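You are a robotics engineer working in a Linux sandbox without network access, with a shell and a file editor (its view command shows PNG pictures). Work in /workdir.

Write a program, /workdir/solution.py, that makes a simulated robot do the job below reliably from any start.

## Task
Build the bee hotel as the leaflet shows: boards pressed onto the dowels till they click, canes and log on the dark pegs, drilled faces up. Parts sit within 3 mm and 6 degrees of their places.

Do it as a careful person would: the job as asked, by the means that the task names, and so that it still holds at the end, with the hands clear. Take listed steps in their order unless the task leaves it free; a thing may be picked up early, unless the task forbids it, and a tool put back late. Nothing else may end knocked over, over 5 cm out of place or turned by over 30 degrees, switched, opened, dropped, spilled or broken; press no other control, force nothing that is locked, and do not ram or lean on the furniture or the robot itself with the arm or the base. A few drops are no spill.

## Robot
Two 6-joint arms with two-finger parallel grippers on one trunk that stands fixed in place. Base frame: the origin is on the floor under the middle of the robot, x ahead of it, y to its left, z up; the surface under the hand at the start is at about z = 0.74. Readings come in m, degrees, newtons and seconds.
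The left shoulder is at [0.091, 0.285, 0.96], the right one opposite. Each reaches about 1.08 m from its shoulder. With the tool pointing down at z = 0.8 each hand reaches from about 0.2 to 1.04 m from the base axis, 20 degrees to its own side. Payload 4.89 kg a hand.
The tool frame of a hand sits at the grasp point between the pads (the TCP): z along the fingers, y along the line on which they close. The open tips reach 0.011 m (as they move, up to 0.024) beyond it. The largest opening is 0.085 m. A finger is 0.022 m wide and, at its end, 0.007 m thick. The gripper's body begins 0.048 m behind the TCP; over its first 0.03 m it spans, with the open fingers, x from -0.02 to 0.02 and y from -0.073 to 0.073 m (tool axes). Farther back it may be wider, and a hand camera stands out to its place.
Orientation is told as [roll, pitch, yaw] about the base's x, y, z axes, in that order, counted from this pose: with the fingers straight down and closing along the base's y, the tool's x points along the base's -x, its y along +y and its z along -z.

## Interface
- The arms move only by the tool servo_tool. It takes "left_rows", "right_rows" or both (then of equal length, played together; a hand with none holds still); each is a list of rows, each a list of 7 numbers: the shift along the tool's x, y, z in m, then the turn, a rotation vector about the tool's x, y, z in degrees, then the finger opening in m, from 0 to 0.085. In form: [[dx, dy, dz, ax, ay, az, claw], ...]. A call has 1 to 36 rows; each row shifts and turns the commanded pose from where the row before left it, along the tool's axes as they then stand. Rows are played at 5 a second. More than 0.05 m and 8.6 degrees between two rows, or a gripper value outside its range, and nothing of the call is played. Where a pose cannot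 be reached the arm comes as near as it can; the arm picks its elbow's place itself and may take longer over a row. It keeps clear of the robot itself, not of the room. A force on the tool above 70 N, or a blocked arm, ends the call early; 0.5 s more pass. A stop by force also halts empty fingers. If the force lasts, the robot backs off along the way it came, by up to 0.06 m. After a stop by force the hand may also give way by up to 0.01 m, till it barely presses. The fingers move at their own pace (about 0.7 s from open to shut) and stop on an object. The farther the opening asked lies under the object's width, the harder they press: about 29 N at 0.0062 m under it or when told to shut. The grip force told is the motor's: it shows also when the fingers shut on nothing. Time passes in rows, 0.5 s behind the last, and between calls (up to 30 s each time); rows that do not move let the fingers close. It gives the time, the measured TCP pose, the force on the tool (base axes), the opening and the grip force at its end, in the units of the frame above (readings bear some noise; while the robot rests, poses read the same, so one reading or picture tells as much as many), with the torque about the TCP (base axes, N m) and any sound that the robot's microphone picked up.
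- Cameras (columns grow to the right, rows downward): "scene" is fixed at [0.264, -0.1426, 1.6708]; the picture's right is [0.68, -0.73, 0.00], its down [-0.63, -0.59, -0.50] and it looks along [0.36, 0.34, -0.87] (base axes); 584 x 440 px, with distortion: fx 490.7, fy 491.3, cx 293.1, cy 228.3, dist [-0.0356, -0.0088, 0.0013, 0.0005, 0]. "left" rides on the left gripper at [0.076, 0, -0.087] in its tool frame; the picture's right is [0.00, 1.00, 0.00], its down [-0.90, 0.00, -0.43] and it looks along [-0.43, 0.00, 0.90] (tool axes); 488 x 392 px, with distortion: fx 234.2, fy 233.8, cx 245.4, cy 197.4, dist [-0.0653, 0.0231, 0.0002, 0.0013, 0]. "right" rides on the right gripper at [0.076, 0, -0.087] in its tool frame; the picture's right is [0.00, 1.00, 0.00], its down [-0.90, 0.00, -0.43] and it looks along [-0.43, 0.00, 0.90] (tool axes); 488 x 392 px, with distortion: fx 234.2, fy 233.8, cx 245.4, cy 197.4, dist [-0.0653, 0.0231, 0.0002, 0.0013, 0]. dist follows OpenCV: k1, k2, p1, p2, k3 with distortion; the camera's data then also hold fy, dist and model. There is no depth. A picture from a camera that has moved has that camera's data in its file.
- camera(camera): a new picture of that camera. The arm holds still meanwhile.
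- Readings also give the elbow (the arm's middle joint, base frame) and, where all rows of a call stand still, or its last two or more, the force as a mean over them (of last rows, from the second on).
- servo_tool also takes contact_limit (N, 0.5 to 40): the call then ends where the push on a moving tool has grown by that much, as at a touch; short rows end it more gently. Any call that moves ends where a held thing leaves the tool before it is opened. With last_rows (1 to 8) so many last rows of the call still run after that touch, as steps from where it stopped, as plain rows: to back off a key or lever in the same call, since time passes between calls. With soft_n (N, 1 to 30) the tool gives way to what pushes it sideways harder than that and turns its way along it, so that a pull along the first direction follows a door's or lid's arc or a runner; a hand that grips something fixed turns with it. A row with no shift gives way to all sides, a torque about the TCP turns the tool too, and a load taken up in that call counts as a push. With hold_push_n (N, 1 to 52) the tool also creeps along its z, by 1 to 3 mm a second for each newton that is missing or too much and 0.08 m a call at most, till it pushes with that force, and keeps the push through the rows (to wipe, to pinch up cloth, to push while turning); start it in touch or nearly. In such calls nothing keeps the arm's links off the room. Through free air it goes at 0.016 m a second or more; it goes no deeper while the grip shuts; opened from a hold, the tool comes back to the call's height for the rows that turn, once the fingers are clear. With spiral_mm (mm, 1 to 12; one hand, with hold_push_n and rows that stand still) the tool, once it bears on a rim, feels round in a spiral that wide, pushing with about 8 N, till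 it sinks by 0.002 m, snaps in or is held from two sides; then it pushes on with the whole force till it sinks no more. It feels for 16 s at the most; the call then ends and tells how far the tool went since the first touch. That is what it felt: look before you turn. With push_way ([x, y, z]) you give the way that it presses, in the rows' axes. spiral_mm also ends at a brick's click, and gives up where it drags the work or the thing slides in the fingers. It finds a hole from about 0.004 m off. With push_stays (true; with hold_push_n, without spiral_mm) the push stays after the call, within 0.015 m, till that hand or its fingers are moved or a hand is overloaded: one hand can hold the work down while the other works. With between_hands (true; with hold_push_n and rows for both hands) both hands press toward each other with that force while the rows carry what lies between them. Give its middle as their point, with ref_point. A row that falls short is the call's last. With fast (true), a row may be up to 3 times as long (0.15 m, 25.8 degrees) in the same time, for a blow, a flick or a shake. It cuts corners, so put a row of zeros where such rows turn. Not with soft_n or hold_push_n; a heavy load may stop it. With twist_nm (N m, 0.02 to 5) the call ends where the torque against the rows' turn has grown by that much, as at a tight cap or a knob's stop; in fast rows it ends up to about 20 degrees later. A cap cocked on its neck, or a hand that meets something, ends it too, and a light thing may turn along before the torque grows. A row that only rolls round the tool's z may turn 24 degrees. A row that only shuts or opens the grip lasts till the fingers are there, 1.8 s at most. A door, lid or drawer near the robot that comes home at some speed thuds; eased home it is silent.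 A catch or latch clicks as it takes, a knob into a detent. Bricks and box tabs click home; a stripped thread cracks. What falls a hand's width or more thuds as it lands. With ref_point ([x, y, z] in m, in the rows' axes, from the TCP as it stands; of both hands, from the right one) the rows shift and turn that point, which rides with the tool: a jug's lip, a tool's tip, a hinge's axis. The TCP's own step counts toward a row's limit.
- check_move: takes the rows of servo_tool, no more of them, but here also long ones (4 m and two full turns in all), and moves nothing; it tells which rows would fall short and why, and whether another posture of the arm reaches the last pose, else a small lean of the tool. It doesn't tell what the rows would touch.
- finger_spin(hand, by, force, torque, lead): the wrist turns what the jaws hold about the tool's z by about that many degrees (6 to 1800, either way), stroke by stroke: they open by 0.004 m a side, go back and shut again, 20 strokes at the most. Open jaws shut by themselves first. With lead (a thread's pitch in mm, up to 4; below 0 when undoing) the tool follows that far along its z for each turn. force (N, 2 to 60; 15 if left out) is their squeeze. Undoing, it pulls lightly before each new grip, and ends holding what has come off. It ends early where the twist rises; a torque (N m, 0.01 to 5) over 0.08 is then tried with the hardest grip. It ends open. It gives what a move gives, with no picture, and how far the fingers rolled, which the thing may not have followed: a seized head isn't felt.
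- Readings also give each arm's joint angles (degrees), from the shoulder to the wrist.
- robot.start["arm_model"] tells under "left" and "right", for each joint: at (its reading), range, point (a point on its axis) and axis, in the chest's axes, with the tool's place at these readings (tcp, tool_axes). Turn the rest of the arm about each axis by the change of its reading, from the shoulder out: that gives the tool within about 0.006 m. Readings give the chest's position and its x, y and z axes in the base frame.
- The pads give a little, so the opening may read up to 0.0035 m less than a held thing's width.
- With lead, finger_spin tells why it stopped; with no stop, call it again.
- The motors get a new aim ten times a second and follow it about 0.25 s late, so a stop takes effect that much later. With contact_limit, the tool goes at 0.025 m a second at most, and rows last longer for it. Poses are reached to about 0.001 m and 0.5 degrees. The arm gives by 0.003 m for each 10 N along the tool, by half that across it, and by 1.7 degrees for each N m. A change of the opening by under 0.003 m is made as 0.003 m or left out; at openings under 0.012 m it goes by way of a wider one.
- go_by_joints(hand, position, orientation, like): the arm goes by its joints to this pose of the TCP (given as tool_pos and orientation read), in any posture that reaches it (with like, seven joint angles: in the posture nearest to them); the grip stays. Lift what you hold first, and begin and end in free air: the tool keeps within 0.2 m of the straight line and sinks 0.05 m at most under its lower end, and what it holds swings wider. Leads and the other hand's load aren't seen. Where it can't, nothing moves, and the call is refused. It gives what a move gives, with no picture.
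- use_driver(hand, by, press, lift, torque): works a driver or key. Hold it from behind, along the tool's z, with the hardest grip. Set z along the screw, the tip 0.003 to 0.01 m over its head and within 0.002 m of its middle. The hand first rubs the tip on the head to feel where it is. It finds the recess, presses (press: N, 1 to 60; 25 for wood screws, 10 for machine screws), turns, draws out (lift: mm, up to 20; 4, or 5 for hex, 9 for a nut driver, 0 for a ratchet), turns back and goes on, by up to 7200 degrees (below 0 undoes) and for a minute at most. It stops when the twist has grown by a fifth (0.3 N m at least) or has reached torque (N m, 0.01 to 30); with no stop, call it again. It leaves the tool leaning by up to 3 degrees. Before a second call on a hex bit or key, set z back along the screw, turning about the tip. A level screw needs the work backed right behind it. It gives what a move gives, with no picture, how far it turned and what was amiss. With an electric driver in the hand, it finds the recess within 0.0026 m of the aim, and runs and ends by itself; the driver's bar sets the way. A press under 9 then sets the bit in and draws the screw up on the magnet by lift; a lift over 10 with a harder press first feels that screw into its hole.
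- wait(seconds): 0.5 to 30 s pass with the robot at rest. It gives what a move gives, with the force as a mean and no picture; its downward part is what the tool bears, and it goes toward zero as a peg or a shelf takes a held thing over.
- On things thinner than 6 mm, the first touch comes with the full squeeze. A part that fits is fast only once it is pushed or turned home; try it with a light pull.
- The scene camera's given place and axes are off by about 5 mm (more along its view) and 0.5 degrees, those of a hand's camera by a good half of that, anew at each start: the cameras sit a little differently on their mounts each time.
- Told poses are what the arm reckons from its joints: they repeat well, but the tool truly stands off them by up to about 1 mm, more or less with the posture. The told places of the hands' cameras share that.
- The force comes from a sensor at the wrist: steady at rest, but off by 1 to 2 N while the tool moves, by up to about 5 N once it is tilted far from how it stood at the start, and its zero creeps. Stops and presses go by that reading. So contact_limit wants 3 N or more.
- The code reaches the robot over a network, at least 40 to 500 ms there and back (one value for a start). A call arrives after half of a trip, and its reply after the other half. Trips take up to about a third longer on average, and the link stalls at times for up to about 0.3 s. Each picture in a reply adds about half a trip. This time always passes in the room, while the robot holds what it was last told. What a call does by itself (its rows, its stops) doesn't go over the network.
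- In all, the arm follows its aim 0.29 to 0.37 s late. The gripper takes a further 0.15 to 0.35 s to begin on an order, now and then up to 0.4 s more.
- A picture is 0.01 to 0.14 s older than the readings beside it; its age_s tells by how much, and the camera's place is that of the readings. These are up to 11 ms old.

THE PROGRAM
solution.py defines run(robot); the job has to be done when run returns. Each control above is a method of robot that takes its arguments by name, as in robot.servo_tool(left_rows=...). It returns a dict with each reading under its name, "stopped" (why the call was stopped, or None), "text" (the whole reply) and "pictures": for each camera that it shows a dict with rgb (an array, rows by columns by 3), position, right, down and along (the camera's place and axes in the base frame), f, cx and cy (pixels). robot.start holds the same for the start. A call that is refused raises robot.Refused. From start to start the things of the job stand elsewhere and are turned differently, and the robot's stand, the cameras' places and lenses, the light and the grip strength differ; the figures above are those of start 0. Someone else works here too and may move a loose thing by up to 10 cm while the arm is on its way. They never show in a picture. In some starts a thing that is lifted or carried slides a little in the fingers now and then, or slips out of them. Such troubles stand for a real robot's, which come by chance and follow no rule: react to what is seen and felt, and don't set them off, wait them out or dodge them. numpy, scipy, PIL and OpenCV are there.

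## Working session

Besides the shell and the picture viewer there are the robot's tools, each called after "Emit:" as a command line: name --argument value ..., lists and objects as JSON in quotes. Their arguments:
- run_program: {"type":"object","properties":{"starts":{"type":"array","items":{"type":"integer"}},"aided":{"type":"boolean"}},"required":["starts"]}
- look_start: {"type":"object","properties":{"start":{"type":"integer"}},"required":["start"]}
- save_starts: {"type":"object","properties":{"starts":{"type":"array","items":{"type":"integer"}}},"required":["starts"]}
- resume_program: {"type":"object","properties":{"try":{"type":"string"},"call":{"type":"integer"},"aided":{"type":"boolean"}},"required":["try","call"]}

Start 0 reads:
clock: 0.0
left_tool_pos: [0.5096, 0.385, 1.0517]
left_orientation: [0.0, 0.1, -0.1]
left_ft_force: [0.0, 0.0, 0.0]
left_ft_torque: [0.0, 0.0, 0.0]
left_finger_gap: 0.0853
left_finger_force: 0.0
left_joint angles: [-12.9, -6.9, 0.0, 109.9, 102.9, 90.0, -12.9]
left_elbow: [0.012, 0.402, 1.382]
right_tool_pos: [0.6261, -0.1642, 1.0732]
right_orientation: [0.0, 0.0, -0.1]
right_ft_force: [0.0, 0.0, 0.0]
right_ft_torque: [0.0, 0.0, 0.0]
right_finger_gap: 0.0853
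right_finger_force: 0.1
right_joint angles: [11.8, 16.2, 0.0, 81.6, 97.7, 89.9, 11.9]
right_elbow: [0.1741, -0.3889, 1.3678]
chest position: [0.0001, 0.0, 0.96]
chest axes: [[1.0, -0.0002, 0.0], [0.0002, 1.0, 0.0], [0.0, 0.0, 1.0]]
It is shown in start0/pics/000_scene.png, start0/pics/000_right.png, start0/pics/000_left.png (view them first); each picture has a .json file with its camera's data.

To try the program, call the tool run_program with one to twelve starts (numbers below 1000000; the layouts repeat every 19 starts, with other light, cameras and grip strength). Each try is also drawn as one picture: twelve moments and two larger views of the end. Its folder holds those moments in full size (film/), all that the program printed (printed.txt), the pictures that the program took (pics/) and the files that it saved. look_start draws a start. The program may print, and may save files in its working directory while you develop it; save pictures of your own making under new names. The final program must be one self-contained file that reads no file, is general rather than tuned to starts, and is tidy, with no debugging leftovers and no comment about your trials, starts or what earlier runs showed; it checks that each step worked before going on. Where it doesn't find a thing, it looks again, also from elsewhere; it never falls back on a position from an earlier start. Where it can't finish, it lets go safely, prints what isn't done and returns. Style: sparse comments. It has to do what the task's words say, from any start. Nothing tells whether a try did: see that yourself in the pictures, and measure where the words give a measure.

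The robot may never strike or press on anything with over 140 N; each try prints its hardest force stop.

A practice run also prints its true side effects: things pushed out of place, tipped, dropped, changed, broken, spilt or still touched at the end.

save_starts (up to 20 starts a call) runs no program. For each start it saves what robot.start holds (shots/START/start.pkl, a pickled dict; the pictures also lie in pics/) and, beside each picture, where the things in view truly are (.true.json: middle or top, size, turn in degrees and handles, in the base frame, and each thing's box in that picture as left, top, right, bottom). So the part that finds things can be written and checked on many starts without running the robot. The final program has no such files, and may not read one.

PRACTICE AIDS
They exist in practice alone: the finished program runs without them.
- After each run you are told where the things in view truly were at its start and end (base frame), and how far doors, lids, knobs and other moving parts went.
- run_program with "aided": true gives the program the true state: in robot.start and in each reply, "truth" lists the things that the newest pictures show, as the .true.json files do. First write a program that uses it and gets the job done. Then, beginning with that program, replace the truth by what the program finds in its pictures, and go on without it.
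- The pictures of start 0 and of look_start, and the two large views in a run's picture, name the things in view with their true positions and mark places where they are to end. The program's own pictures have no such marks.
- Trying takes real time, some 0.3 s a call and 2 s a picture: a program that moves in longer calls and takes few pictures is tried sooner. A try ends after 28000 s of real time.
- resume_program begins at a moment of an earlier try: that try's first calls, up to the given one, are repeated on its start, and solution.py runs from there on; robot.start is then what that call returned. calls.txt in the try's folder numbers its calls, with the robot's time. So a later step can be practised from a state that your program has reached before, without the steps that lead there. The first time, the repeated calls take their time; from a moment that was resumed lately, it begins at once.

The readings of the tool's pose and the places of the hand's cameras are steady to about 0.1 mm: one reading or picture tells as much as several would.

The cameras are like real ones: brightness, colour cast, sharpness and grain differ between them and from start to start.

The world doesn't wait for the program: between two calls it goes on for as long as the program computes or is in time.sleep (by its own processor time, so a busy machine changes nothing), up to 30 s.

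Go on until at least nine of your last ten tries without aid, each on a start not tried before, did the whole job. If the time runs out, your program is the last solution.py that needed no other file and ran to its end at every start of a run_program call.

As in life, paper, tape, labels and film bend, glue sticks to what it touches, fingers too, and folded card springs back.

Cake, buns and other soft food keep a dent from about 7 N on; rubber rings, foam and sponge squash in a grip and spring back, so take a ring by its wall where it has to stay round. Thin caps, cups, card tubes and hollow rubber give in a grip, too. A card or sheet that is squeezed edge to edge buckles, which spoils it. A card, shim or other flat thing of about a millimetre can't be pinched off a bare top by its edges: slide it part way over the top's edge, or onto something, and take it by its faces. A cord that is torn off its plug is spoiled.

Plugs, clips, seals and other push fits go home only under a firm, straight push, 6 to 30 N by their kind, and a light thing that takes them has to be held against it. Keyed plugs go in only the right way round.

```bash
cd /workdir; ls -laR . | head -50; cat start0/pics/*.json; nproc; python3 -c "import cv2, scipy, numpy; print(cv2.__version__, scipy.__version__, numpy.__version__)"; python3 --version
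```

```text
.:
total 16
drwxr-xr-x  4 agent agent 4096 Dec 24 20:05 .
drwxr-xr-x 22 root  root  4096 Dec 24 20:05 ..
drwxr-xr-x  2 agent agent 4096 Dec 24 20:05 pics
drwxr-xr-x  3 agent agent 4096 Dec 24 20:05 start0

./pics:
total 8
drwxr-xr-x 2 agent agent 4096 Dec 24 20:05 .
drwxr-xr-x 4 agent agent 4096 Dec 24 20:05 ..

./start0:
total 12
drwxr-xr-x 3 agent agent 4096 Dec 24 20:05 .
drwxr-xr-x 4 agent agent 4096 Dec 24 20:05 ..
drwxr-xr-x 2 agent agent 4096 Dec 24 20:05 pics

./start0/pics:
total 976
drwxr-xr-x 2 agent agent   4096 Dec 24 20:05 .
drwxr-xr-x 3 agent agent   4096 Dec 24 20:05 ..
-rw-r--r-- 1 agent agent    274 Jan  1  1970 000_left.json
-rw-r--r-- 1 agent agent 282177 Jan  1  1970 000_left.png
-rw-r--r-- 1 agent agent    271 Jan  1  1970 000_right.json
-rw-r--r-- 1 agent agent 288485 Jan  1  1970 000_right.png
-rw-r--r-- 1 agent agent    277 Jan  1  1970 000_scene.json
-rw-r--r-- 1 agent agent 401726 Jan  1  1970 000_scene.png
{"position": [0.4344, 0.386, 1.1379], "right": [0.0016, 1.0, -0.0014], "down": [0.9032, -0.0009, 0.4293], "along": [0.4293, -0.0019, -0.9032], "f": 234.2, "cx": 245.4, "cy": 197.4, "fy": 233.8, "dist": [-0.0653, 0.0231, 0.0002, 0.0013, 0], "model": "radial", "age_s": 0.133}{"position": [0.5498, -0.165, 1.1601], "right": [0.0015, 1.0, 0.0003], "down": [0.903, -0.0015, 0.4296], "along": [0.4296, -0.0004, -0.903], "f": 234.2, "cx": 245.4, "cy": 197.4, "fy": 233.8, "dist": [-0.0653, 0.0231, 0.0002, 0.0013, 0], "model": "radial", "age_s": 0.11}{"position": [0.264, -0.1426, 1.6708], "right": [0.6839, -0.7296, 0.0], "down": [-0.6321, -0.5925, -0.4995], "along": [0.3644, 0.3416, -0.8663], "f": 490.7, "cx": 293.1, "cy": 228.3, "fy": 491.3, "dist": [-0.0356, -0.0088, 0.0013, 0.0005, 0], "model": "radial", "age_s": 0.132}2
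4.12.0 1.16.1 2.3.5
Python 3.13.15
```

View /workdir/start0/pics/000_scene.png

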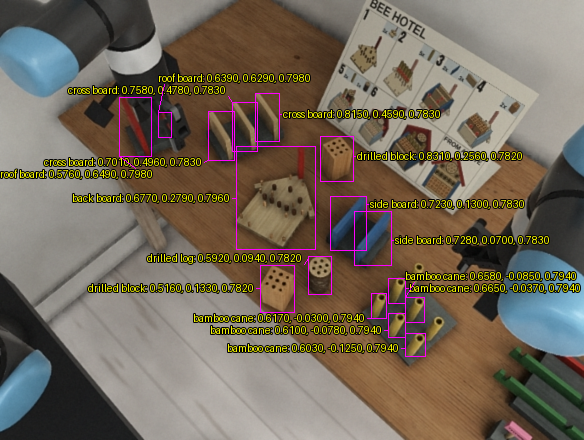

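View /workdir/start0/pics/000_right.png

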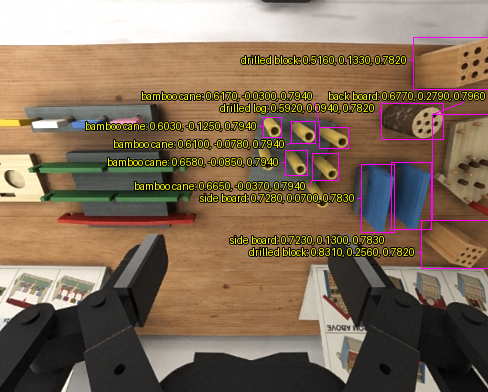

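View /workdir/start0/pics/000_left.png

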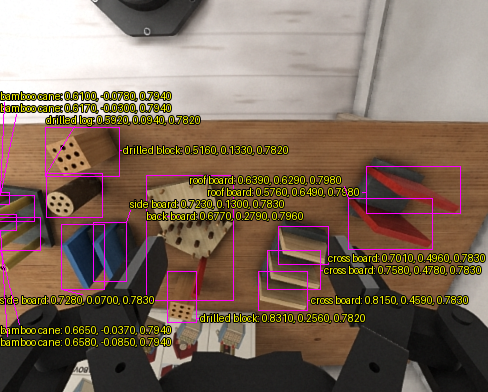

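Emit:
save_starts --starts '[0,1,2,3,4,5,6,7,8,9,10,11,12,13,14,15,16,17,18]'

```text
shots/0: start.pkl, pics/000_scene.true.json, pics/000_right.true.json, pics/000_left.true.json
shots/1: start.pkl, pics/000_scene.true.json, pics/000_right.true.json, pics/000_left.true.json
shots/2: start.pkl, pics/000_scene.true.json, pics/000_right.true.json, pics/000_left.true.json
shots/3: start.pkl, pics/000_scene.true.json, pics/000_right.true.json, pics/000_left.true.json
shots/4: start.pkl, pics/000_scene.true.json, pics/000_right.true.json, pics/000_left.true.json
shots/5: start.pkl, pics/000_scene.true.json, pics/000_right.true.json, pics/000_left.true.json
shots/6: start.pkl, pics/000_scene.true.json, pics/000_right.true.json, pics/000_left.true.json
shots/7: start.pkl, pics/000_scene.true.json, pics/000_right.true.json, pics/000_left.true.json
shots/8: start.pkl, pics/000_scene.true.json, pics/000_right.true.json, pics/000_left.true.json
shots/9: start.pkl, pics/000_scene.true.json, pics/000_right.true.json, pics/000_left.true.json
shots/10: start.pkl, pics/000_scene.true.json, pics/000_right.true.json, pics/000_left.true.json
shots/11: start.pkl, pics/000_scene.true.json, pics/000_right.true.json, pics/000_left.true.json
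shots/12: start.pkl, pics/000_scene.true.json, pics/000_right.true.json, pics/000_left.true.json
shots/13: start.pkl, pics/000_scene.true.json, pics/000_right.true.json, pics/000_left.true.json
shots/14: start.pkl, pics/000_scene.true.json, pics/000_right.true.json, pics/000_left.true.json
shots/15: start.pkl, pics/000_scene.true.json, pics/000_right.true.json, pics/000_left.true.json
shots/16: start.pkl, pics/000_scene.true.json, pics/000_right.true.json, pics/000_left.true.json
shots/17: start.pkl, pics/000_scene.true.json, pics/000_right.true.json, pics/000_left.true.json
shots/18: start.pkl, pics/000_scene.true.json, pics/000_right.true.json, pics/000_left.true.json
```

Emit:
look_start --start 1

```text
clock: 0.0
left_tool_pos: [0.6097, 0.3905, 1.109]
left_orientation: [0.0, 0.0, 0.0]
left_ft_force: [0.0, 0.0, 0.0]
left_ft_torque: [0.0, 0.0, 0.0]
left_finger_gap: 0.0852
left_finger_force: 0.1
left_joint angles: [-11.0, 5.9, 0.0, 88.8, 94.7, 90.0, -11.0]
left_elbow: [0.1038, 0.4209, 1.3831]
right_tool_pos: [0.5297, -0.1836, 1.1364]
right_orientation: [0.0, 0.0, 0.0]
right_ft_force: [0.0, 0.0, 0.0]
right_ft_torque: [0.0, 0.0, 0.0]
right_finger_gap: 0.0852
right_finger_force: 0.1
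right_joint angles: [12.0, 2.2, 0.0, 88.7, 90.9, 90.0, 11.9]
right_elbow: [0.0749, -0.4098, 1.385]
chest position: [0.0, -0.0001, 0.9601]
chest axes: [[1.0, 0.0, 0.0], [0.0, 1.0, 0.0], [0.0, 0.0, 1.0]]
pictures: runs/002_start1/pics/000_scene.png, runs/002_start1/pics/000_right.png, runs/002_start1/pics/000_left.png
```

```bash
cd /workdir; ls -R shots/0 runs; cat shots/0/pics/000_scene.true.json; echo; python3 -c "
import pickle
d=pickle.load(open('shots/0/start.pkl','rb'))
for k,v in d.items():
    if k=='pictures':
        for c,p in v.items(): print(c,{a:(b if a!='rgb' else b.shape) for a,b in p.items()})
    else: print(k,repr(v))
"
```

```text
runs:
002_start1

runs/002_start1:
pics

runs/002_start1/pics:
000_left.json
000_left.png
000_right.json
000_right.png
000_scene.json
000_scene.png

shots/0:
pics
start.pkl

shots/0/pics:
000_left.json
000_left.png
000_left.true.json
000_right.json
000_right.png
000_right.true.json
000_scene.json
000_scene.png
000_scene.true.json
{"time_s": 0.0, "things": [{"name": "back board", "centre": [0.677, 0.279, 0.796], "size": [0.159, 0.181, 0.112], "yaw": -78.0, "tilt": 0, "foot_top_z": [0.74, 0.852], "box": [236, 146, 315, 249]}, {"name": "cross board", "centre": [0.701, 0.496, 0.783], "size": [0.095, 0.012, 0.07], "yaw": -108.0, "tilt": 0, "foot_top_z": [0.748, 0.818], "box": [208, 111, 234, 160]}, {"name": "cross board", "centre": [0.758, 0.478, 0.783], "size": [0.095, 0.012, 0.07], "yaw": -108.0, "tilt": 0, "foot_top_z": [0.748, 0.818], "box": [232, 102, 257, 151]}, {"name": "cross board", "centre": [0.815, 0.459, 0.783], "size": [0.095, 0.012, 0.07], "yaw": -108.0, "tilt": 0, "foot_top_z": [0.748, 0.818], "box": [255, 93, 279, 141]}, {"name": "side board", "centre": [0.723, 0.13, 0.783], "size": [0.012, 0.104, 0.07], "yaw": -85.0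, "tilt": 0, "foot_top_z": [0.748, 0.818], "box": [330, 196, 366, 250]}, {"name": "roof board", "centre": [0.576, 0.649, 0.798], "size": [0.1, 0.012, 0.1], "yaw": -108.0, "tilt": 0, "foot_top_z": [0.748, 0.848], "box": [119, 97, 151, 156]}, {"name": "side board", "centre": [0.728, 0.07, 0.783], "size": [0.012, 0.104, 0.07], "yaw": -85.0, "tilt": 0, "foot_top_z": [0.748, 0.818], "box": [354, 211, 391, 265]}, {"name": "roof board", "centre": [0.639, 0.629, 0.798], "size": [0.1, 0.012, 0.1], "yaw": -108.0, "tilt": 0, "foot_top_z": [0.748, 0.848], "box": [158, 112, 171, 137]}, {"name": "drilled block", "centre": [0.831, 0.256, 0.782], "size": [0.047, 0.047, 0.085], "yaw": -16.0, "tilt": 0, "foot_top_z": [0.74, 0.825], "box": [320, 136, 353, 181]}, {"name": "drilled block", "centre": [0.516, 0.133, 0.782], "size": [0.047, 0.047, 0.085], "yaw": -164.0, "tilt": 0, "foot_top_z": [0.74, 0.825], "box": [260, 265, 294, 312]}, {"name": "drilled log", "centre": [0.592, 0.094, 0.782], "size": [0.044, 0.044, 0.085], "yaw": -152.0, "tilt": 0, "foot_top_z": [0.74, 0.825], "box": [308, 256, 331, 294]}, {"name": "bamboo cane", "centre": [0.617, -0.03, 0.794], "size": [0.018, 0.018, 0.085], "yaw": -99.0, "tilt": 0, "foot_top_z": [0.752, 0.837], "box": [371, 293, 386, 318]}, {"name": "bamboo cane", "centre": [0.61, -0.078, 0.794], "size": [0.018, 0.018, 0.085], "yaw": -99.0, "tilt": 0, "foot_top_z": [0.752, 0.837], "box": [388, 313, 405, 337]}, {"name": "bamboo cane", "centre": [0.603, -0.125, 0.794], "size": [0.018, 0.018, 0.085], "yaw": -99.0, "tilt": 0, "foot_top_z": [0.752, 0.837], "box": [405, 333, 425, 356]}, {"name": "bamboo cane", "centre": [0.665, -0.037, 0.794], "size": [0.018, 0.018, 0.085], "yaw": -99.0, "tilt": 0, "foot_top_z": [0.752, 0.837], "box": [388, 278, 405, 303]}, {"name":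 "bamboo cane", "centre": [0.658, -0.085, 0.794], "size": [0.018, 0.018, 0.085], "yaw": -99.0, "tilt": 0, "foot_top_z": [0.752, 0.837], "box": [405, 297, 424, 322]}]}
stopped None
text 'clock: 0.0\nleft_tool_pos: [0.5096, 0.385, 1.0517]\nleft_orientation: [0.0, 0.1, -0.1]\nleft_ft_force: [0.0, 0.0, 0.0]\nleft_ft_torque: [0.0, 0.0, 0.0]\nleft_finger_gap: 0.0853\nleft_finger_force: 0.0\nleft_joint angles: [-12.9, -6.9, 0.0, 109.9, 102.9, 90.0, -12.9]\nleft_elbow: [0.012, 0.402, 1.382]\nright_tool_pos: [0.6261, -0.1642, 1.0732]\nright_orientation: [0.0, 0.0, -0.1]\nright_ft_force: [0.0, 0.0, 0.0]\nright_ft_torque: [0.0, 0.0, 0.0]\nright_finger_gap: 0.0853\nright_finger_force: 0.1\nright_joint angles: [11.8, 16.2, 0.0, 81.6, 97.7, 89.9, 11.9]\nright_elbow: [0.1741, -0.3889, 1.3678]\nchest position: [0.0001, 0.0, 0.96]\nchest axes: [[1.0, -0.0002, 0.0], [0.0002, 1.0, 0.0], [0.0, 0.0, 1.0]]'
clock 0.0
left_tool_pos [0.5096, 0.385, 1.0517]
left_orientation [0.0, 0.1, -0.1]
left_ft_force [0.0, 0.0, 0.0]
left_ft_torque [0.0, 0.0, 0.0]
left_finger_gap 0.0853
left_finger_force 0.0
left_joint angles [-12.9, -6.9, 0.0, 109.9, 102.9, 90.0, -12.9]
left_elbow [0.012, 0.402, 1.382]
right_tool_pos [0.6261, -0.1642, 1.0732]
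right_orientation [0.0, 0.0, -0.1]
right_ft_force [0.0, 0.0, 0.0]
right_ft_torque [0.0, 0.0, 0.0]
right_finger_gap 0.0853
right_finger_force 0.1
right_joint angles [11.8, 16.2, 0.0, 81.6, 97.7, 89.9, 11.9]
right_elbow [0.1741, -0.3889, 1.3678]
chest position [0.0001, 0.0, 0.96]
chest axes [[1.0, -0.0002, 0.0], [0.0002, 1.0, 0.0], [0.0, 0.0, 1.0]]
scene {'position': array([ 0.264 , -0.1426,  1.6708]), 'right': array([ 0.6839, -0.7296,  0.    ]), 'down': array([-0.6321, -0.5925, -0.4995]), 'along': array([ 0.3644,  0.3416, -0.8663]), 'f': 490.7, 'cx': 293.1, 'cy': 228.3, 'fy': 491.3, 'dist': array([-0.0356, -0.0088,  0.0013,  0.0005,  0.    ]), 'model': 'radial', 'age_s': 0.132, 'rgb': (440, 584, 3)}
right {'position': array([ 0.5498, -0.165 ,  1.1601]), 'right': array([1.5e-03, 1.0e+00, 3.0e-04]), 'down': array([ 0.903 , -0.0015,  0.4296]), 'along': array([ 4.296e-01, -4.000e-04, -9.030e-01]), 'f': 234.2, 'cx': 245.4, 'cy': 197.4, 'fy': 233.8, 'dist': array([-0.0653,  0.0231,  0.0002,  0.0013,  0.    ]), 'model': 'radial', 'age_s': 0.11, 'rgb': (392, 488, 3)}
left {'position': array([0.4344, 0.386 , 1.1379]), 'right': array([ 0.0016,  1.    , -0.0014]), 'down': array([ 9.032e-01, -9.000e-04,  4.293e-01]), 'along': array([ 0.4293, -0.0019, -0.9032]), 'f': 234.2, 'cx': 245.4, 'cy': 197.4, 'fy': 233.8, 'dist': array([-0.0653,  0.0231,  0.0002,  0.0013,  0.    ]), 'model': 'radial', 'age_s': 0.133, 'rgb': (392, 488, 3)}
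arm_model {'left': {'at': [-12.87, -6.94, 0.0, 109.92, 102.91, 89.97, -12.92], 'range': [[-170.0, 170.0], [-95.0, 112.0], [0.0, 0.0], [2.0, 164.0], [-66.0, 273.0], [-170.0, 170.0], [-175.0, 175.0]], 'point': [[0.06, 0.42, 0.0], [0.0907, 0.2855, 0.0], [0.0907, 0.2855, 0.0], [0.0115, 0.4017, 0.4219], [0.3839, 0.4868, 0.3338], [0.4122, 0.363, 0.3338], [0.5096, 0.3852, 0.2337]], 'axis': [[0.0, 0.0, -1.0], [-0.2227, 0.9749, 0.0], [0.0, 0.0, 0.0], [-0.2227, 0.9749, 0.0], [0.2227, -0.9749, 0.0], [0.9749, 0.2227, -0.0013], [0.0011, 0.0008, 1.0]], 'slides': [False, False, False, False, False, False, False], 'tcp': [0.5094, 0.3851, 0.0916], 'tool_axes': [[-1.0, 0.001, 0.0011], [0.001, 1.0, -0.0008], [-0.0011, -0.0008, -1.0]]}, 'right': {'at': [11.84, 16.16, 0.0, 81.58, 97.72, 89.95, 11.89], 'range': [[-170.0, 170.0], [-95.0, 112.0], [0.0, 0.0], [2.0, 164.0], [-66.0, 273.0], [-170.0, 170.0], [-175.0, 175.0]], 'point': [[0.06, -0.42, 0.0], [0.0317, -0.2849, 0.0], [0.0317, -0.2849, 0.0], [0.1744, -0.3889, 0.4082], [0.5545, -0.3092, 0.3554], [0.5284, -0.1849, 0.3554], [0.6263, -0.1643, 0.2553]], 'axis': [[0.0, 0.0, 1.0], [-0.2052, 0.9787, 0.0], [0.0, 0.0, 0.0], [-0.2052, 0.9787, 0.0], [0.2052, -0.9787, 0.0], [-0.9787, -0.2052, 0.0004], [-0.0006, 0.0008, -1.0]], 'slides': [False, False, False, False, False, False, False], 'tcp': [0.6262, -0.1641, 0.1133], 'tool_axes': [[-1.0, 0.0008, 0.0006], [0.0008, 1.0, 0.0008], [-0.0006, 0.0008, -1.0]]}}
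```

View /workdir/runs/002_start1/pics/000_scene.png

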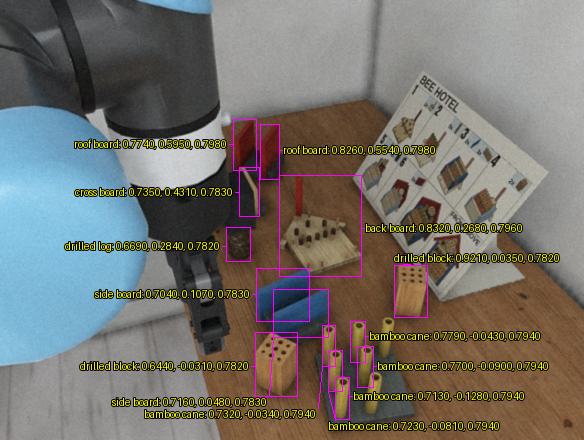

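```bash
cd /workdir; mkdir -p tmp; cat > mont.py <<'E'
import cv2, numpy as np, sys
def mont(files,cols,out,scale=1.0,labels=None):
    ims=[cv2.imread(f) if isinstance(f,str) else f for f in files]
    h=max(i.shape[0] for i in ims); w=max(i.shape[1] for i in ims)
    rows=(len(ims)+cols-1)//cols
    M=np.zeros((rows*h,cols*w,3),np.uint8)
    for k,i in enumerate(ims):
        i=i.copy()
        cv2.putText(i,str(labels[k]) if labels else str(k),(5,20),0,0.6,(0,255,255),2)
        M[k//cols*h:k//cols*h+i.shape[0],k%cols*w:k%cols*w+i.shape[1]]=i
    if scale!=1: M=cv2.resize(M,None,fx=scale,fy=scale,interpolation=cv2.INTER_AREA if scale<1 else cv2.INTER_CUBIC)
    cv2.imwrite(out,M)
E
python3 -c "
from mont import *
mont([f'shots/{s}/pics/000_scene.png' for s in range(9)],3,'tmp/m0.png')
mont([f'shots/{s}/pics/000_scene.png' for s in range(9,19)],4,'tmp/m1.png',0.85,list(range(9,19)))
"
```

```text
(no output)
```

View /workdir/tmp/m0.png

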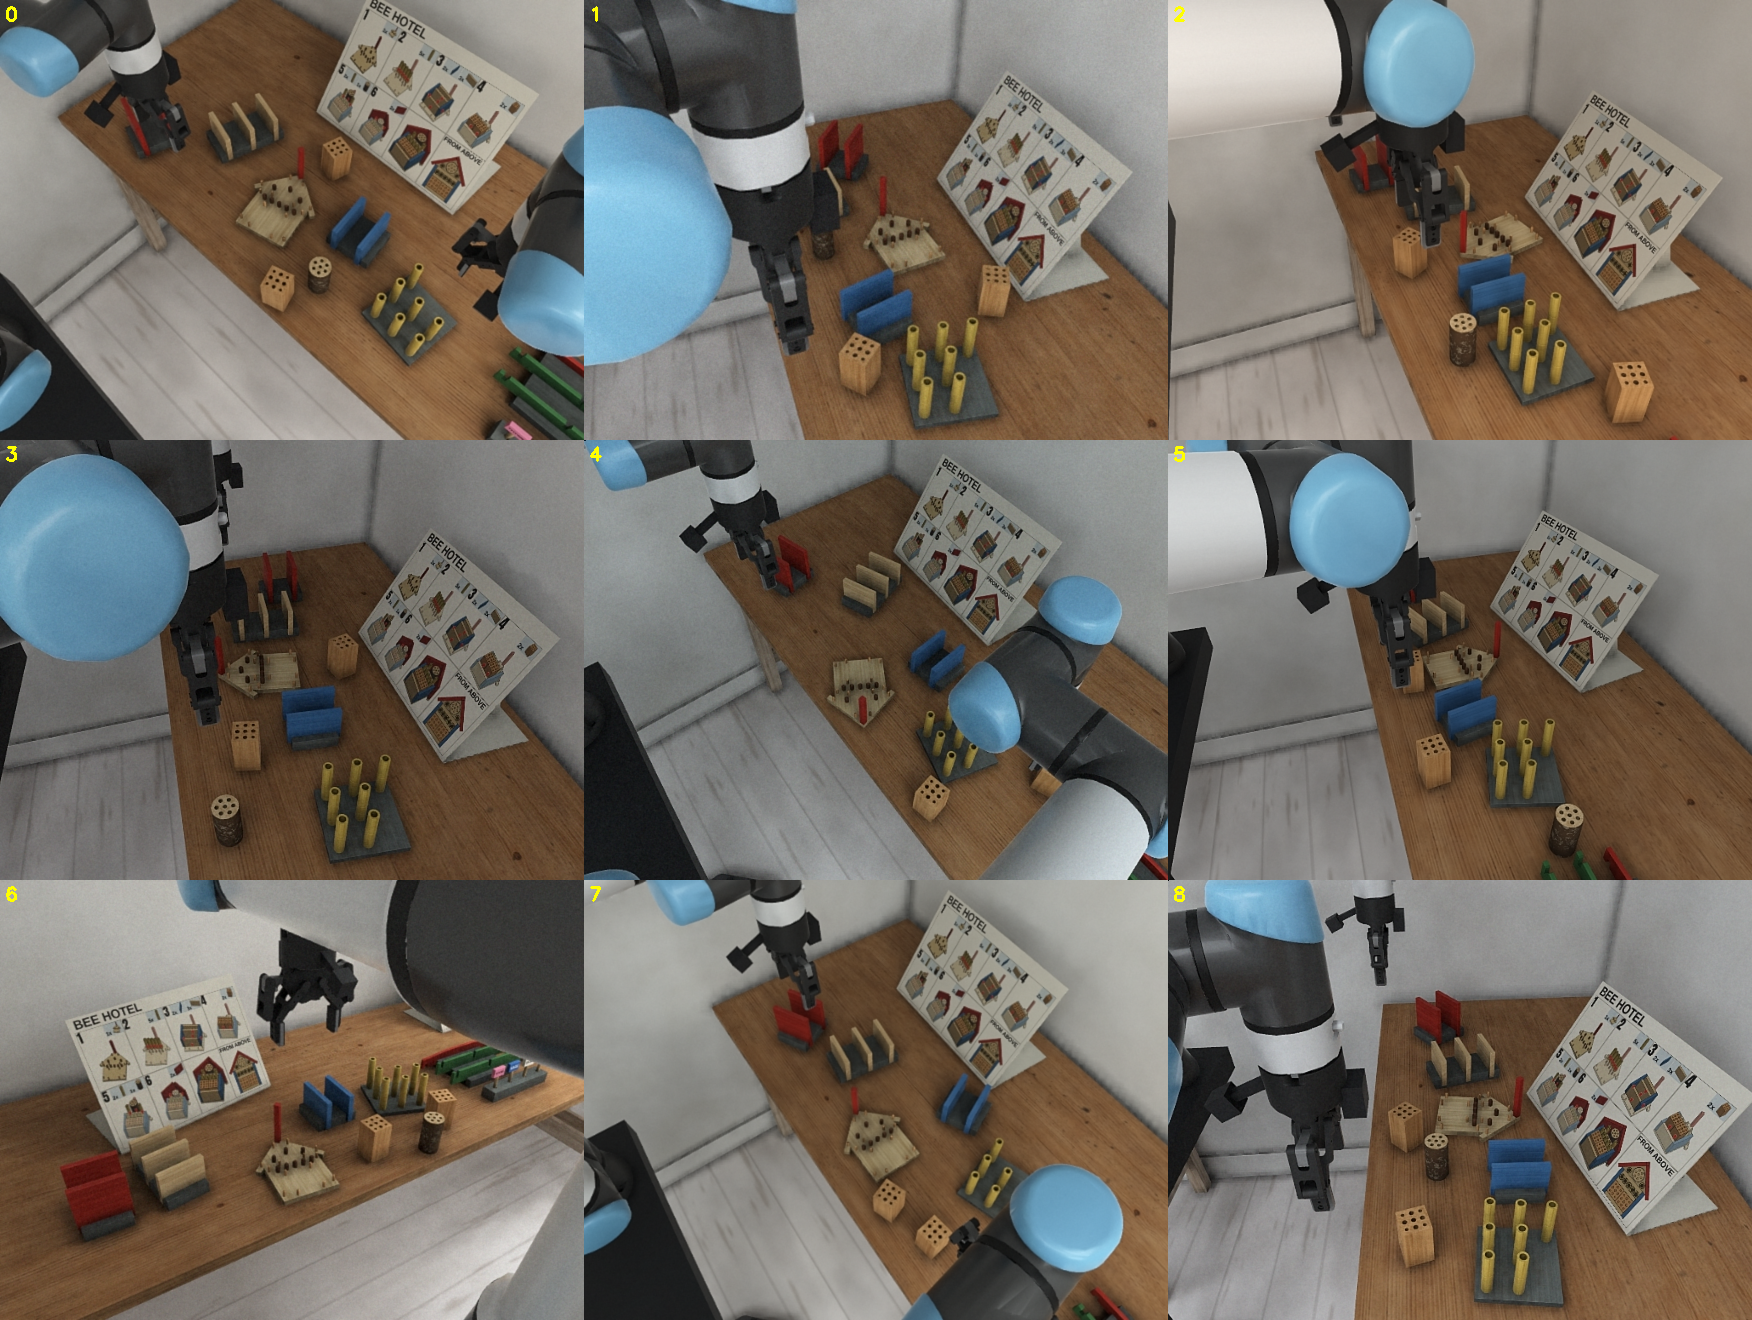

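View /workdir/tmp/m1.png

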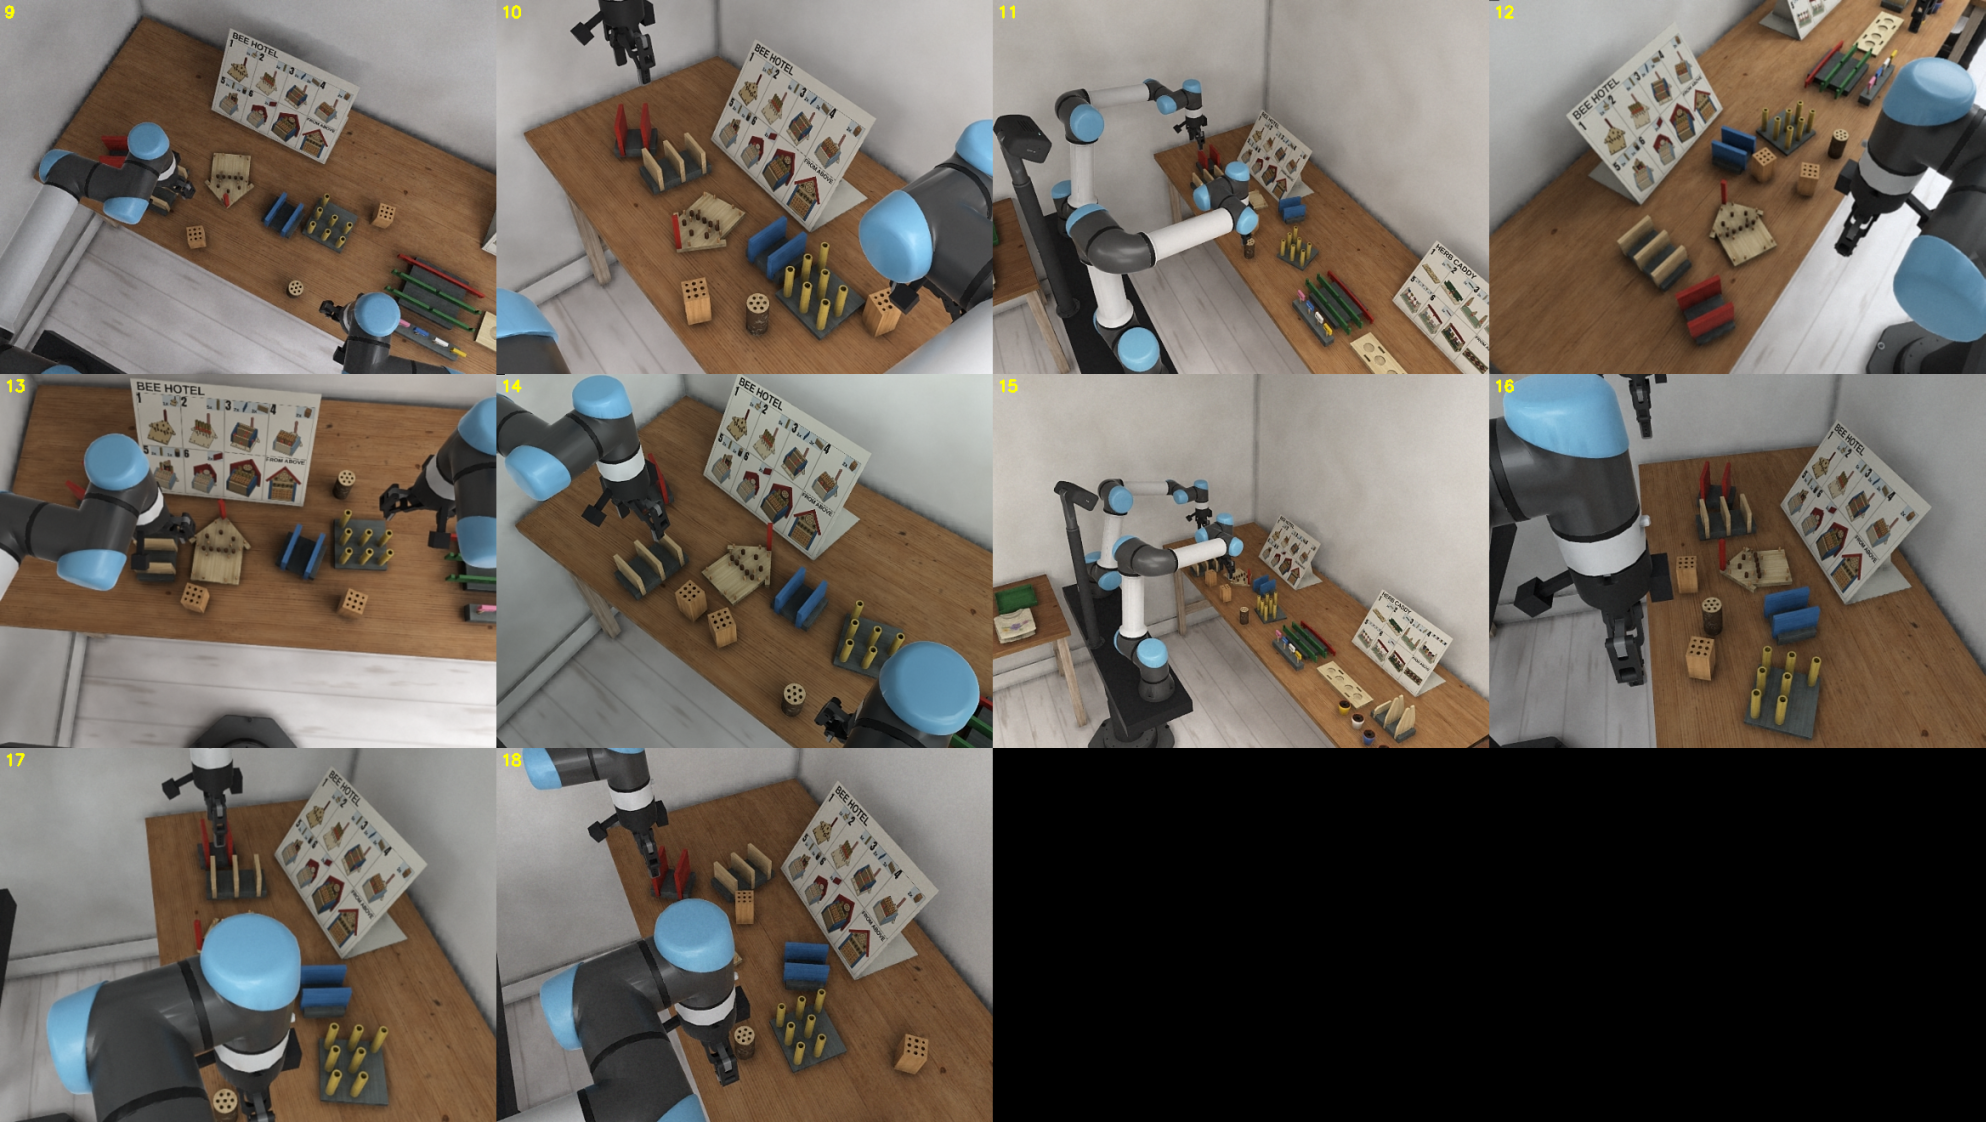

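```bash
cd /workdir; cat > truth.py <<'E'
import json,glob
def truth(s):
    seen={}
    for c in ('scene','left','right'):
        for t in json.load(open(f'shots/{s}/pics/000_{c}.true.json'))['things']:
            seen[(t['name'],tuple(t['centre']))]=t
    return [seen[k] for k in sorted(seen)]
E
python3 -c "
from truth import *
import pickle
for s in range(19):
    T=truth(s)
    d=pickle.load(open(f'shots/{s}/start.pkl','rb'))
    print(s, d['left_tool_pos'], d['right_tool_pos'], [ (c,p['rgb'].shape[:2],p['f']) for c,p in d['pictures'].items() if c!='scene'])
    o={}
    for t in T: o.setdefault(t['name'],[]).append('(%.2f,%.2f,%d)'%(t['centre'][0],t['centre'][1],t['yaw']))
    print('   ',' '.join(k.split()[0 if 'board' in k else 1]+':'+''.join(v if 'cane' not in k else v[:1]+[str(len(v))]) for k,v in o.items()))
print(sorted(set((t['name'],tuple(t['size']),tuple(t['foot_top_z'])) for s in range(19) for t in truth(s))))
"
```

```text
0 [0.5096, 0.385, 1.0517] [0.6261, -0.1642, 1.0732] [('right', (392, 488), 234.2), ('left', (392, 488), 234.2)]
    back:(0.68,0.28,-78) cane:(0.60,-0.12,-99)5 cross:(0.70,0.50,-108)(0.76,0.48,-108)(0.81,0.46,-108) block:(0.52,0.13,-164)(0.83,0.26,-16) log:(0.59,0.09,-152) roof:(0.58,0.65,-108)(0.64,0.63,-108) side:(0.72,0.13,-85)(0.73,0.07,-85)
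1 [0.6097, 0.3905, 1.109] [0.5297, -0.1836, 1.1364] [('right', (392, 488), 234.2), ('left', (392, 488), 234.2)]
    back:(0.83,0.27,4) cane:(0.71,-0.13,-101)5 cross:(0.61,0.43,-89)(0.68,0.43,-89)(0.73,0.43,-89) block:(0.64,-0.03,-50)(0.92,0.04,62) log:(0.67,0.28,-135) roof:(0.77,0.59,-128)(0.83,0.55,-128) side:(0.70,0.11,-78)(0.72,0.05,-78)
2 [0.5121, 0.2288, 1.0822] [0.5408, -0.1476, 1.0895] [('right', (392, 488), 234.2), ('left', (392, 488), 234.2)]
    back:(0.82,0.18,102) cane:(0.69,-0.20,-91)5 cross:(0.70,0.38,-98)(0.76,0.37,-98)(0.82,0.36,-98) block:(0.62,0.17,-150)(0.81,-0.28,160) log:(0.63,-0.09,136) roof:(0.61,0.54,-88)(0.68,0.55,-88) side:(0.73,-0.01,-91)(0.73,0.04,-91)
3 [0.6456, 0.4199, 1.054] [0.5535, -0.0902, 1.1206] [('right', (392, 488), 234.2), ('left', (392, 488), 234.2)]
    back:(0.69,0.33,79) cane:(0.72,-0.12,-97)5 cross:(0.68,0.50,-95)(0.74,0.49,-95)(0.80,0.49,-95) block:(0.62,0.09,-103)(0.87,0.28,-167) log:(0.56,-0.05,-127) roof:(0.79,0.64,-96)(0.86,0.64,-96) side:(0.75,0.11,-97)(0.76,0.17,-97)
4 [0.4993, 0.2541, 1.1233] [0.6575, -0.2155, 1.0483] [('right', (392, 488), 234.2), ('left', (392, 488), 234.2)]
    back:(0.63,0.15,150) cane:(0.66,-0.12,-105)5 cross:(0.79,0.37,-69)(0.84,0.40,-69)(0.90,0.42,-69) block:(0.58,-0.15,12)(0.81,-0.26,110) log:(1.01,-0.01,136) roof:(0.65,0.57,-76)(0.71,0.58,-76) side:(0.81,0.13,-83)(0.82,0.07,-83)
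5 [0.5937, 0.462, 1.0418] [0.5503, -0.1058, 1.0923] [('right', (392, 488), 234.2), ('left', (392, 488), 234.2)]
    back:(0.77,0.28,-88) cane:(0.71,-0.11,-105)5 cross:(0.68,0.44,-69)(0.73,0.46,-69)(0.79,0.48,-69) block:(0.61,-0.02,6)(0.63,0.24,86) log:(0.78,-0.22,80) roof:(0.65,0.66,-92)(0.71,0.66,-92) side:(0.70,0.12,-78)(0.71,0.07,-78)
6 [0.5058, 0.2423, 1.1135] [0.6189, -0.2628, 1.0666] [('right', (392, 488), 234.2), ('left', (392, 488), 234.2)]
    back:(0.61,0.20,-96) cane:(0.65,-0.18,-109)5 cross:(0.65,0.42,-82)(0.71,0.43,-82)(0.77,0.44,-82) block:(0.57,0.03,93)(0.57,-0.17,-105) log:(0.52,-0.10,55) roof:(0.65,0.57,-92)(0.71,0.57,-92) side:(0.73,0.00,-91)(0.73,0.06,-91)
7 [0.5696, 0.3607, 1.1306] [0.5206, -0.2067, 1.0974] [('right', (392, 488), 234.2), ('left', (392, 488), 234.2)]
    back:(0.63,0.21,0) cane:(0.72,-0.02,-72)5 cross:(0.67,0.43,-98)(0.73,0.42,-98)(0.79,0.41,-98) block:(0.56,0.05,-160)(0.58,-0.06,-82) log:(0.71,-0.18,104) roof:(0.62,0.57,-63)(0.68,0.61,-63) side:(0.83,0.17,-66)(0.85,0.12,-66)
8 [0.5772, 0.4278, 1.0279] [0.5436, -0.1347, 1.0293] [('right', (392, 488), 234.2), ('left', (392, 488), 234.2)]
    back:(0.77,0.29,-99) cane:(0.73,-0.13,-99)5 cross:(0.69,0.45,-77)(0.75,0.47,-77)(0.81,0.48,-77) block:(0.61,0.22,43)(0.63,-0.05,103) log:(0.67,0.13,170) roof:(0.67,0.65,-57)(0.73,0.68,-57) side:(0.81,0.06,-93)(0.82,0.12,-93)
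9 [0.6341, 0.3674, 1.0737] [0.5376, -0.1605, 1.0723] [('right', (392, 488), 234.2), ('left', (392, 488), 234.2)]
    back:(0.81,0.30,112) cane:(0.78,-0.09,-91)5 cross:(0.64,0.47,-88)(0.70,0.48,-88)(0.76,0.48,-88) block:(0.60,0.30,-54)(0.92,-0.17,-171) log:(0.59,-0.03,-111) roof:(0.69,0.63,-64)(0.75,0.66,-64) side:(0.78,0.07,-97)(0.78,0.13,-97)
10 [0.6304, 0.338, 1.1203] [0.6988, -0.3168, 1.0294] [('right', (392, 488), 234.2), ('left', (392, 488), 234.2)]
    back:(0.68,0.21,106) cane:(0.70,-0.15,-90)5 cross:(0.67,0.41,-97)(0.73,0.41,-97)(0.79,0.40,-97) block:(0.54,0.03,155)(0.80,-0.22,73) log:(0.61,-0.07,-96) roof:(0.68,0.59,-125)(0.74,0.55,-125) side:(0.75,0.06,-87)(0.75,0.00,-87)
11 [0.6465, 0.3965, 1.0526] [0.5221, -0.2039, 1.0672] [('right', (392, 488), 234.2), ('left', (392, 488), 234.2)]
    back:(0.81,0.24,82) cane:(0.78,-0.13,-67)5 cross:(0.66,0.44,-89)(0.72,0.44,-89)(0.78,0.44,-89) block:(0.66,0.20,-73)(0.75,0.07,-147) log:(0.66,-0.06,125) roof:(0.76,0.57,-93)(0.82,0.57,-93) side:(0.95,0.03,-104)(0.96,0.09,-104)
12 [0.5021, 0.2483, 1.1012] [0.6131, -0.311, 1.1329] [('right', (392, 488), 234.2), ('left', (392, 488), 234.2)]
    back:(0.76,0.20,-117) cane:(0.78,-0.20,-102)5 cross:(0.82,0.39,-97)(0.88,0.38,-97)(0.94,0.38,-97) block:(0.68,-0.01,114)(0.81,0.01,-108) log:(0.67,-0.17,-119) roof:(0.66,0.44,-119)(0.72,0.41,-119) side:(0.91,0.04,-81)(0.91,-0.02,-81)
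13 [0.5925, 0.1914, 1.0364] [0.6442, -0.2718, 1.0875] [('right', (392, 488), 234.2), ('left', (392, 488), 234.2)]
    back:(0.67,0.10,-92) cane:(0.65,-0.21,-88)5 cross:(0.59,0.26,-88)(0.65,0.26,-88)(0.71,0.26,-88) block:(0.53,0.14,77)(0.54,-0.23,72) log:(0.85,-0.20,148) roof:(0.76,0.44,-117)(0.81,0.41,-117) side:(0.65,-0.13,-109)(0.67,-0.07,-109)
14 [0.6199, 0.2945, 1.0285] [0.5029, -0.2474, 1.0635] [('right', (392, 488), 234.2), ('left', (392, 488), 234.2)]
    back:(0.80,0.19,-101) cane:(0.74,-0.13,-72)5 cross:(0.60,0.38,-98)(0.66,0.37,-98)(0.72,0.36,-98) block:(0.63,0.12,-29)(0.64,0.22,85) log:(0.59,-0.10,99) roof:(0.80,0.57,-118)(0.86,0.54,-118) side:(0.80,-0.01,-90)(0.80,0.05,-90)
15 [0.6665, 0.367, 1.0326] [0.5431, -0.1392, 1.0736] [('right', (392, 488), 234.2), ('left', (392, 488), 234.2)]
    back:(0.82,0.22,-172) cane:(0.74,-0.19,-99)5 cross:(0.63,0.41,-96)(0.69,0.40,-96)(0.74,0.40,-96) block:(0.65,0.08,-95)(0.65,0.26,-176) log:(0.64,-0.15,102) roof:(0.82,0.57,-125)(0.88,0.53,-125) side:(0.88,0.07,-82)(0.89,0.01,-82)
16 [0.595, 0.3194, 1.1321] [0.5573, -0.218, 1.1195] [('right', (392, 488), 234.2), ('left', (392, 488), 234.2)]
    back:(0.82,0.23,84) cane:(0.73,-0.16,-116)5 cross:(0.71,0.42,-89)(0.77,0.42,-89)(0.83,0.42,-89) block:(0.64,-0.04,-111)(0.64,0.21,82) log:(0.68,0.07,54) roof:(0.74,0.57,-109)(0.80,0.55,-109) side:(0.85,0.07,-87)(0.86,0.01,-87)
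17 [0.6995, 0.3628, 1.0468] [0.6504, -0.1884, 1.0502] [('right', (392, 488), 234.2), ('left', (392, 488), 234.2)]
    back:(0.71,0.31,103) cane:(0.83,-0.12,-106)5 cross:(0.70,0.50,-98)(0.76,0.49,-98)(0.82,0.49,-98) block:(0.73,-0.01,75)(0.77,0.10,-165) log:(0.63,-0.12,-68) roof:(0.70,0.63,-91)(0.77,0.63,-91) side:(0.88,0.07,-100)(0.89,0.13,-100)
18 [0.592, 0.2103, 1.045] [0.5641, -0.2493, 1.0749] [('right', (392, 488), 234.2), ('left', (392, 488), 234.2)]
    back:(0.65,0.12,103) cane:(0.75,-0.22,-92)5 cross:(0.80,0.32,-75)(0.86,0.34,-75)(0.92,0.35,-75) block:(0.81,0.21,157)(0.97,-0.31,-130) log:(0.66,-0.15,116) roof:(0.64,0.41,-123)(0.69,0.38,-123) side:(0.86,-0.04,-118)(0.89,0.01,-118)
[('back board', (0.159, 0.181, 0.112), (0.74, 0.852)), ('bamboo cane', (0.018, 0.018, 0.085), (0.752, 0.837)), ('cross board', (0.095, 0.012, 0.07), (0.748, 0.818)), ('drilled block', (0.047, 0.047, 0.085), (0.74, 0.825)), ('drilled log', (0.044, 0.044, 0.085), (0.74, 0.825)), ('roof board', (0.1, 0.012, 0.1), (0.748, 0.848)), ('side board', (0.012, 0.104, 0.07), (0.748, 0.818))]
```

```bash
cd /workdir; cat > cam.py <<'E'
import numpy as np, cv2, json
class Cam:
    def __init__(s,p):
        s.p=np.array(p['position'],float)
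        R=np.array([p['right'],p['down'],p['along']],float)
        u,_,v=np.linalg.svd(R); s.R=u@v
        s.K=np.array([[p['f'],0,p['cx']],[0,p.get('fy',p['f']),p['cy']],[0,0,1.]])
        s.d=np.array(p.get('dist',[0]*5),float)
        s.rgb=p.get('rgb')
    def proj(s,P):
        P=np.asarray(P,float); c=(P-s.p)@s.R.T
        x=c[...,0]/c[...,2]; y=c[...,1]/c[...,2]; r=x*x+y*y
        k1,k2,p1,p2,k3=s.d; f=1+r*(k1+r*(k2+r*k3))
        return np.stack([s.K[0,0]*(x*f+2*p1*x*y+p2*(r+2*x*x))+s.K[0,2], s.K[1,1]*(y*f+p1*(r+2*y*y)+2*p2*x*y)+s.K[1,2]],-1)
    def ray(s,uv):
        uv=np.asarray(uv,float); n=cv2.undistortPointsIter(uv.reshape(-1,1,2),s.K,s.d,None,None,(3,30,1e-9)).reshape(-1,2)
        return (np.c_[n,np.ones(len(n))]@s.R).reshape(uv.shape[:-1]+(3,))
    def atz(s,uv,z):
        r=s.ray(uv); return s.p+r*((z-s.p[2])/r[...,2:3])
def load(path):
    p=json.load(open(path.replace('.png','.json'))); p['rgb']=cv2.imread(path)[...,::-1].copy(); return Cam(p)
def tri(cams,uvs):
    A=np.zeros((3,3));b=np.zeros(3)
    for c,uv in zip(cams,uvs):
        r=c.ray(uv); r/=np.linalg.norm(r); M=np.eye(3)-np.outer(r,r); A+=M; b+=M@c.p
    return np.linalg.solve(A,b)
E
python3 -c "
from cam import *
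c=load('shots/0/pics/000_scene.png')
print(c.atz([[318,110],[453,213],[500,167]],0.74))
for z in (0.9,0.93,0.96,1.0): print(c.atz([[540,95]],z))
c=load('shots/13/pics/000_scene.png')
"
cat > solution.py <<'E'
import numpy as np
from scipy.spatial.transform import Rotation as Rot
R0=np.diag([-1.,1.,-1.])
def ori(r,p,y): return Rot.from_euler('xyz',[r,p,y],degrees=True).as_matrix()@R0
class Arm:
    def __init__(s,robot,h):
        s.r=robot;s.h=h;s.last=robot.start;s.p=np.array(robot.start[h+'_tool_pos']);s.R=ori(*robot.start[h+'_orientation']);s.g=0.085
    def go(s,p,R,g=None,**k):
        if g is not None: s.g=g
        p=np.array(p,float)
        rv=Rot.from_matrix(s.R.T@R).as_rotvec()
        n=int(max(1,np.ceil(np.linalg.norm(p-s.p)/0.04),np.ceil(np.degrees(np.linalg.norm(rv))/8)))
        rows=[];Rc=s.R
        for i in range(n):
            rows.append(list(Rc.T@(p-s.p)/n)+list(np.degrees(rv/n))+[s.g]); Rc=Rc@Rot.from_rotvec(rv/n).as_matrix()
        o=s.r.servo_tool(**{s.h+'_rows':[[float(x) for x in r] for r in rows]},**k)
        s.p=p;s.R=R;s.last=o
        print(o['stopped'],o[s.h+'_tool_pos'],o[s.h+'_orientation'],list(o.get('pictures',{})))
        return o
    def look(s,campos,R):
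        s.go(np.array(campos)-R@np.array([0.076,0,-0.087]),R)
        return s.r.camera(camera=s.h)
def run(robot):
    L=Arm(robot,'left')
    o=L.look([0.70,0.27,1.10],ori(0,-15,0))
    print(o['text'])
    print(L.last['text'])
    for y in (0.40,0.31,0.22,0.13):
        L.look([0.84,y,1.05],ori(0,-25,0))
    for y in (0.13,0.22,0.31,0.40):
        L.look([0.80,y,0.98],ori(0,-25,0))
    L.look([0.6,0.28,1.0],ori(0,10,0))
    L.look([0.66,0.28,0.96],ori(0,25,0))
    L.look([0.60,0.28,0.96],ori(0,0,0))
E
```

```text
[[ 0.95285755  0.41611636  0.74      ]
 [ 0.92917934 -0.00952909  0.74      ]
 [ 1.11482587 -0.01931083  0.74      ]]
[[ 1.20217668 -0.00205428  0.9       ]]
[[ 1.16566228 -0.0075244   0.93      ]]
[[ 1.12914788 -0.01299452  0.96      ]]
[[ 1.08046201 -0.02028802  1.        ]]
```

```bash
cd /workdir; python3 - <<'E'
s=open('solution.py').read()
s=s.replace("L.look([0.84,y,1.05]","L.look([0.90,y,1.03]").replace("L.look([0.80,y,0.98]","L.look([0.85,y,0.94]").replace("(0.40,0.31,0.22,0.13)","(0.36,0.26,0.16,0.06)").replace("(0.13,0.22,0.31,0.40)","(0.06,0.16,0.26,0.36)").replace("[0.66,0.28,0.96]","[0.66,0.28,0.985]").replace("    L.look([0.6,0.28,1.0]","    L.look([0.8,0.28,1.05],ori(0,0,0))\n    L.look([0.6,0.28,1.0]")
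open('solution.py','w').write(s)
E
```

```text
(no output)
```

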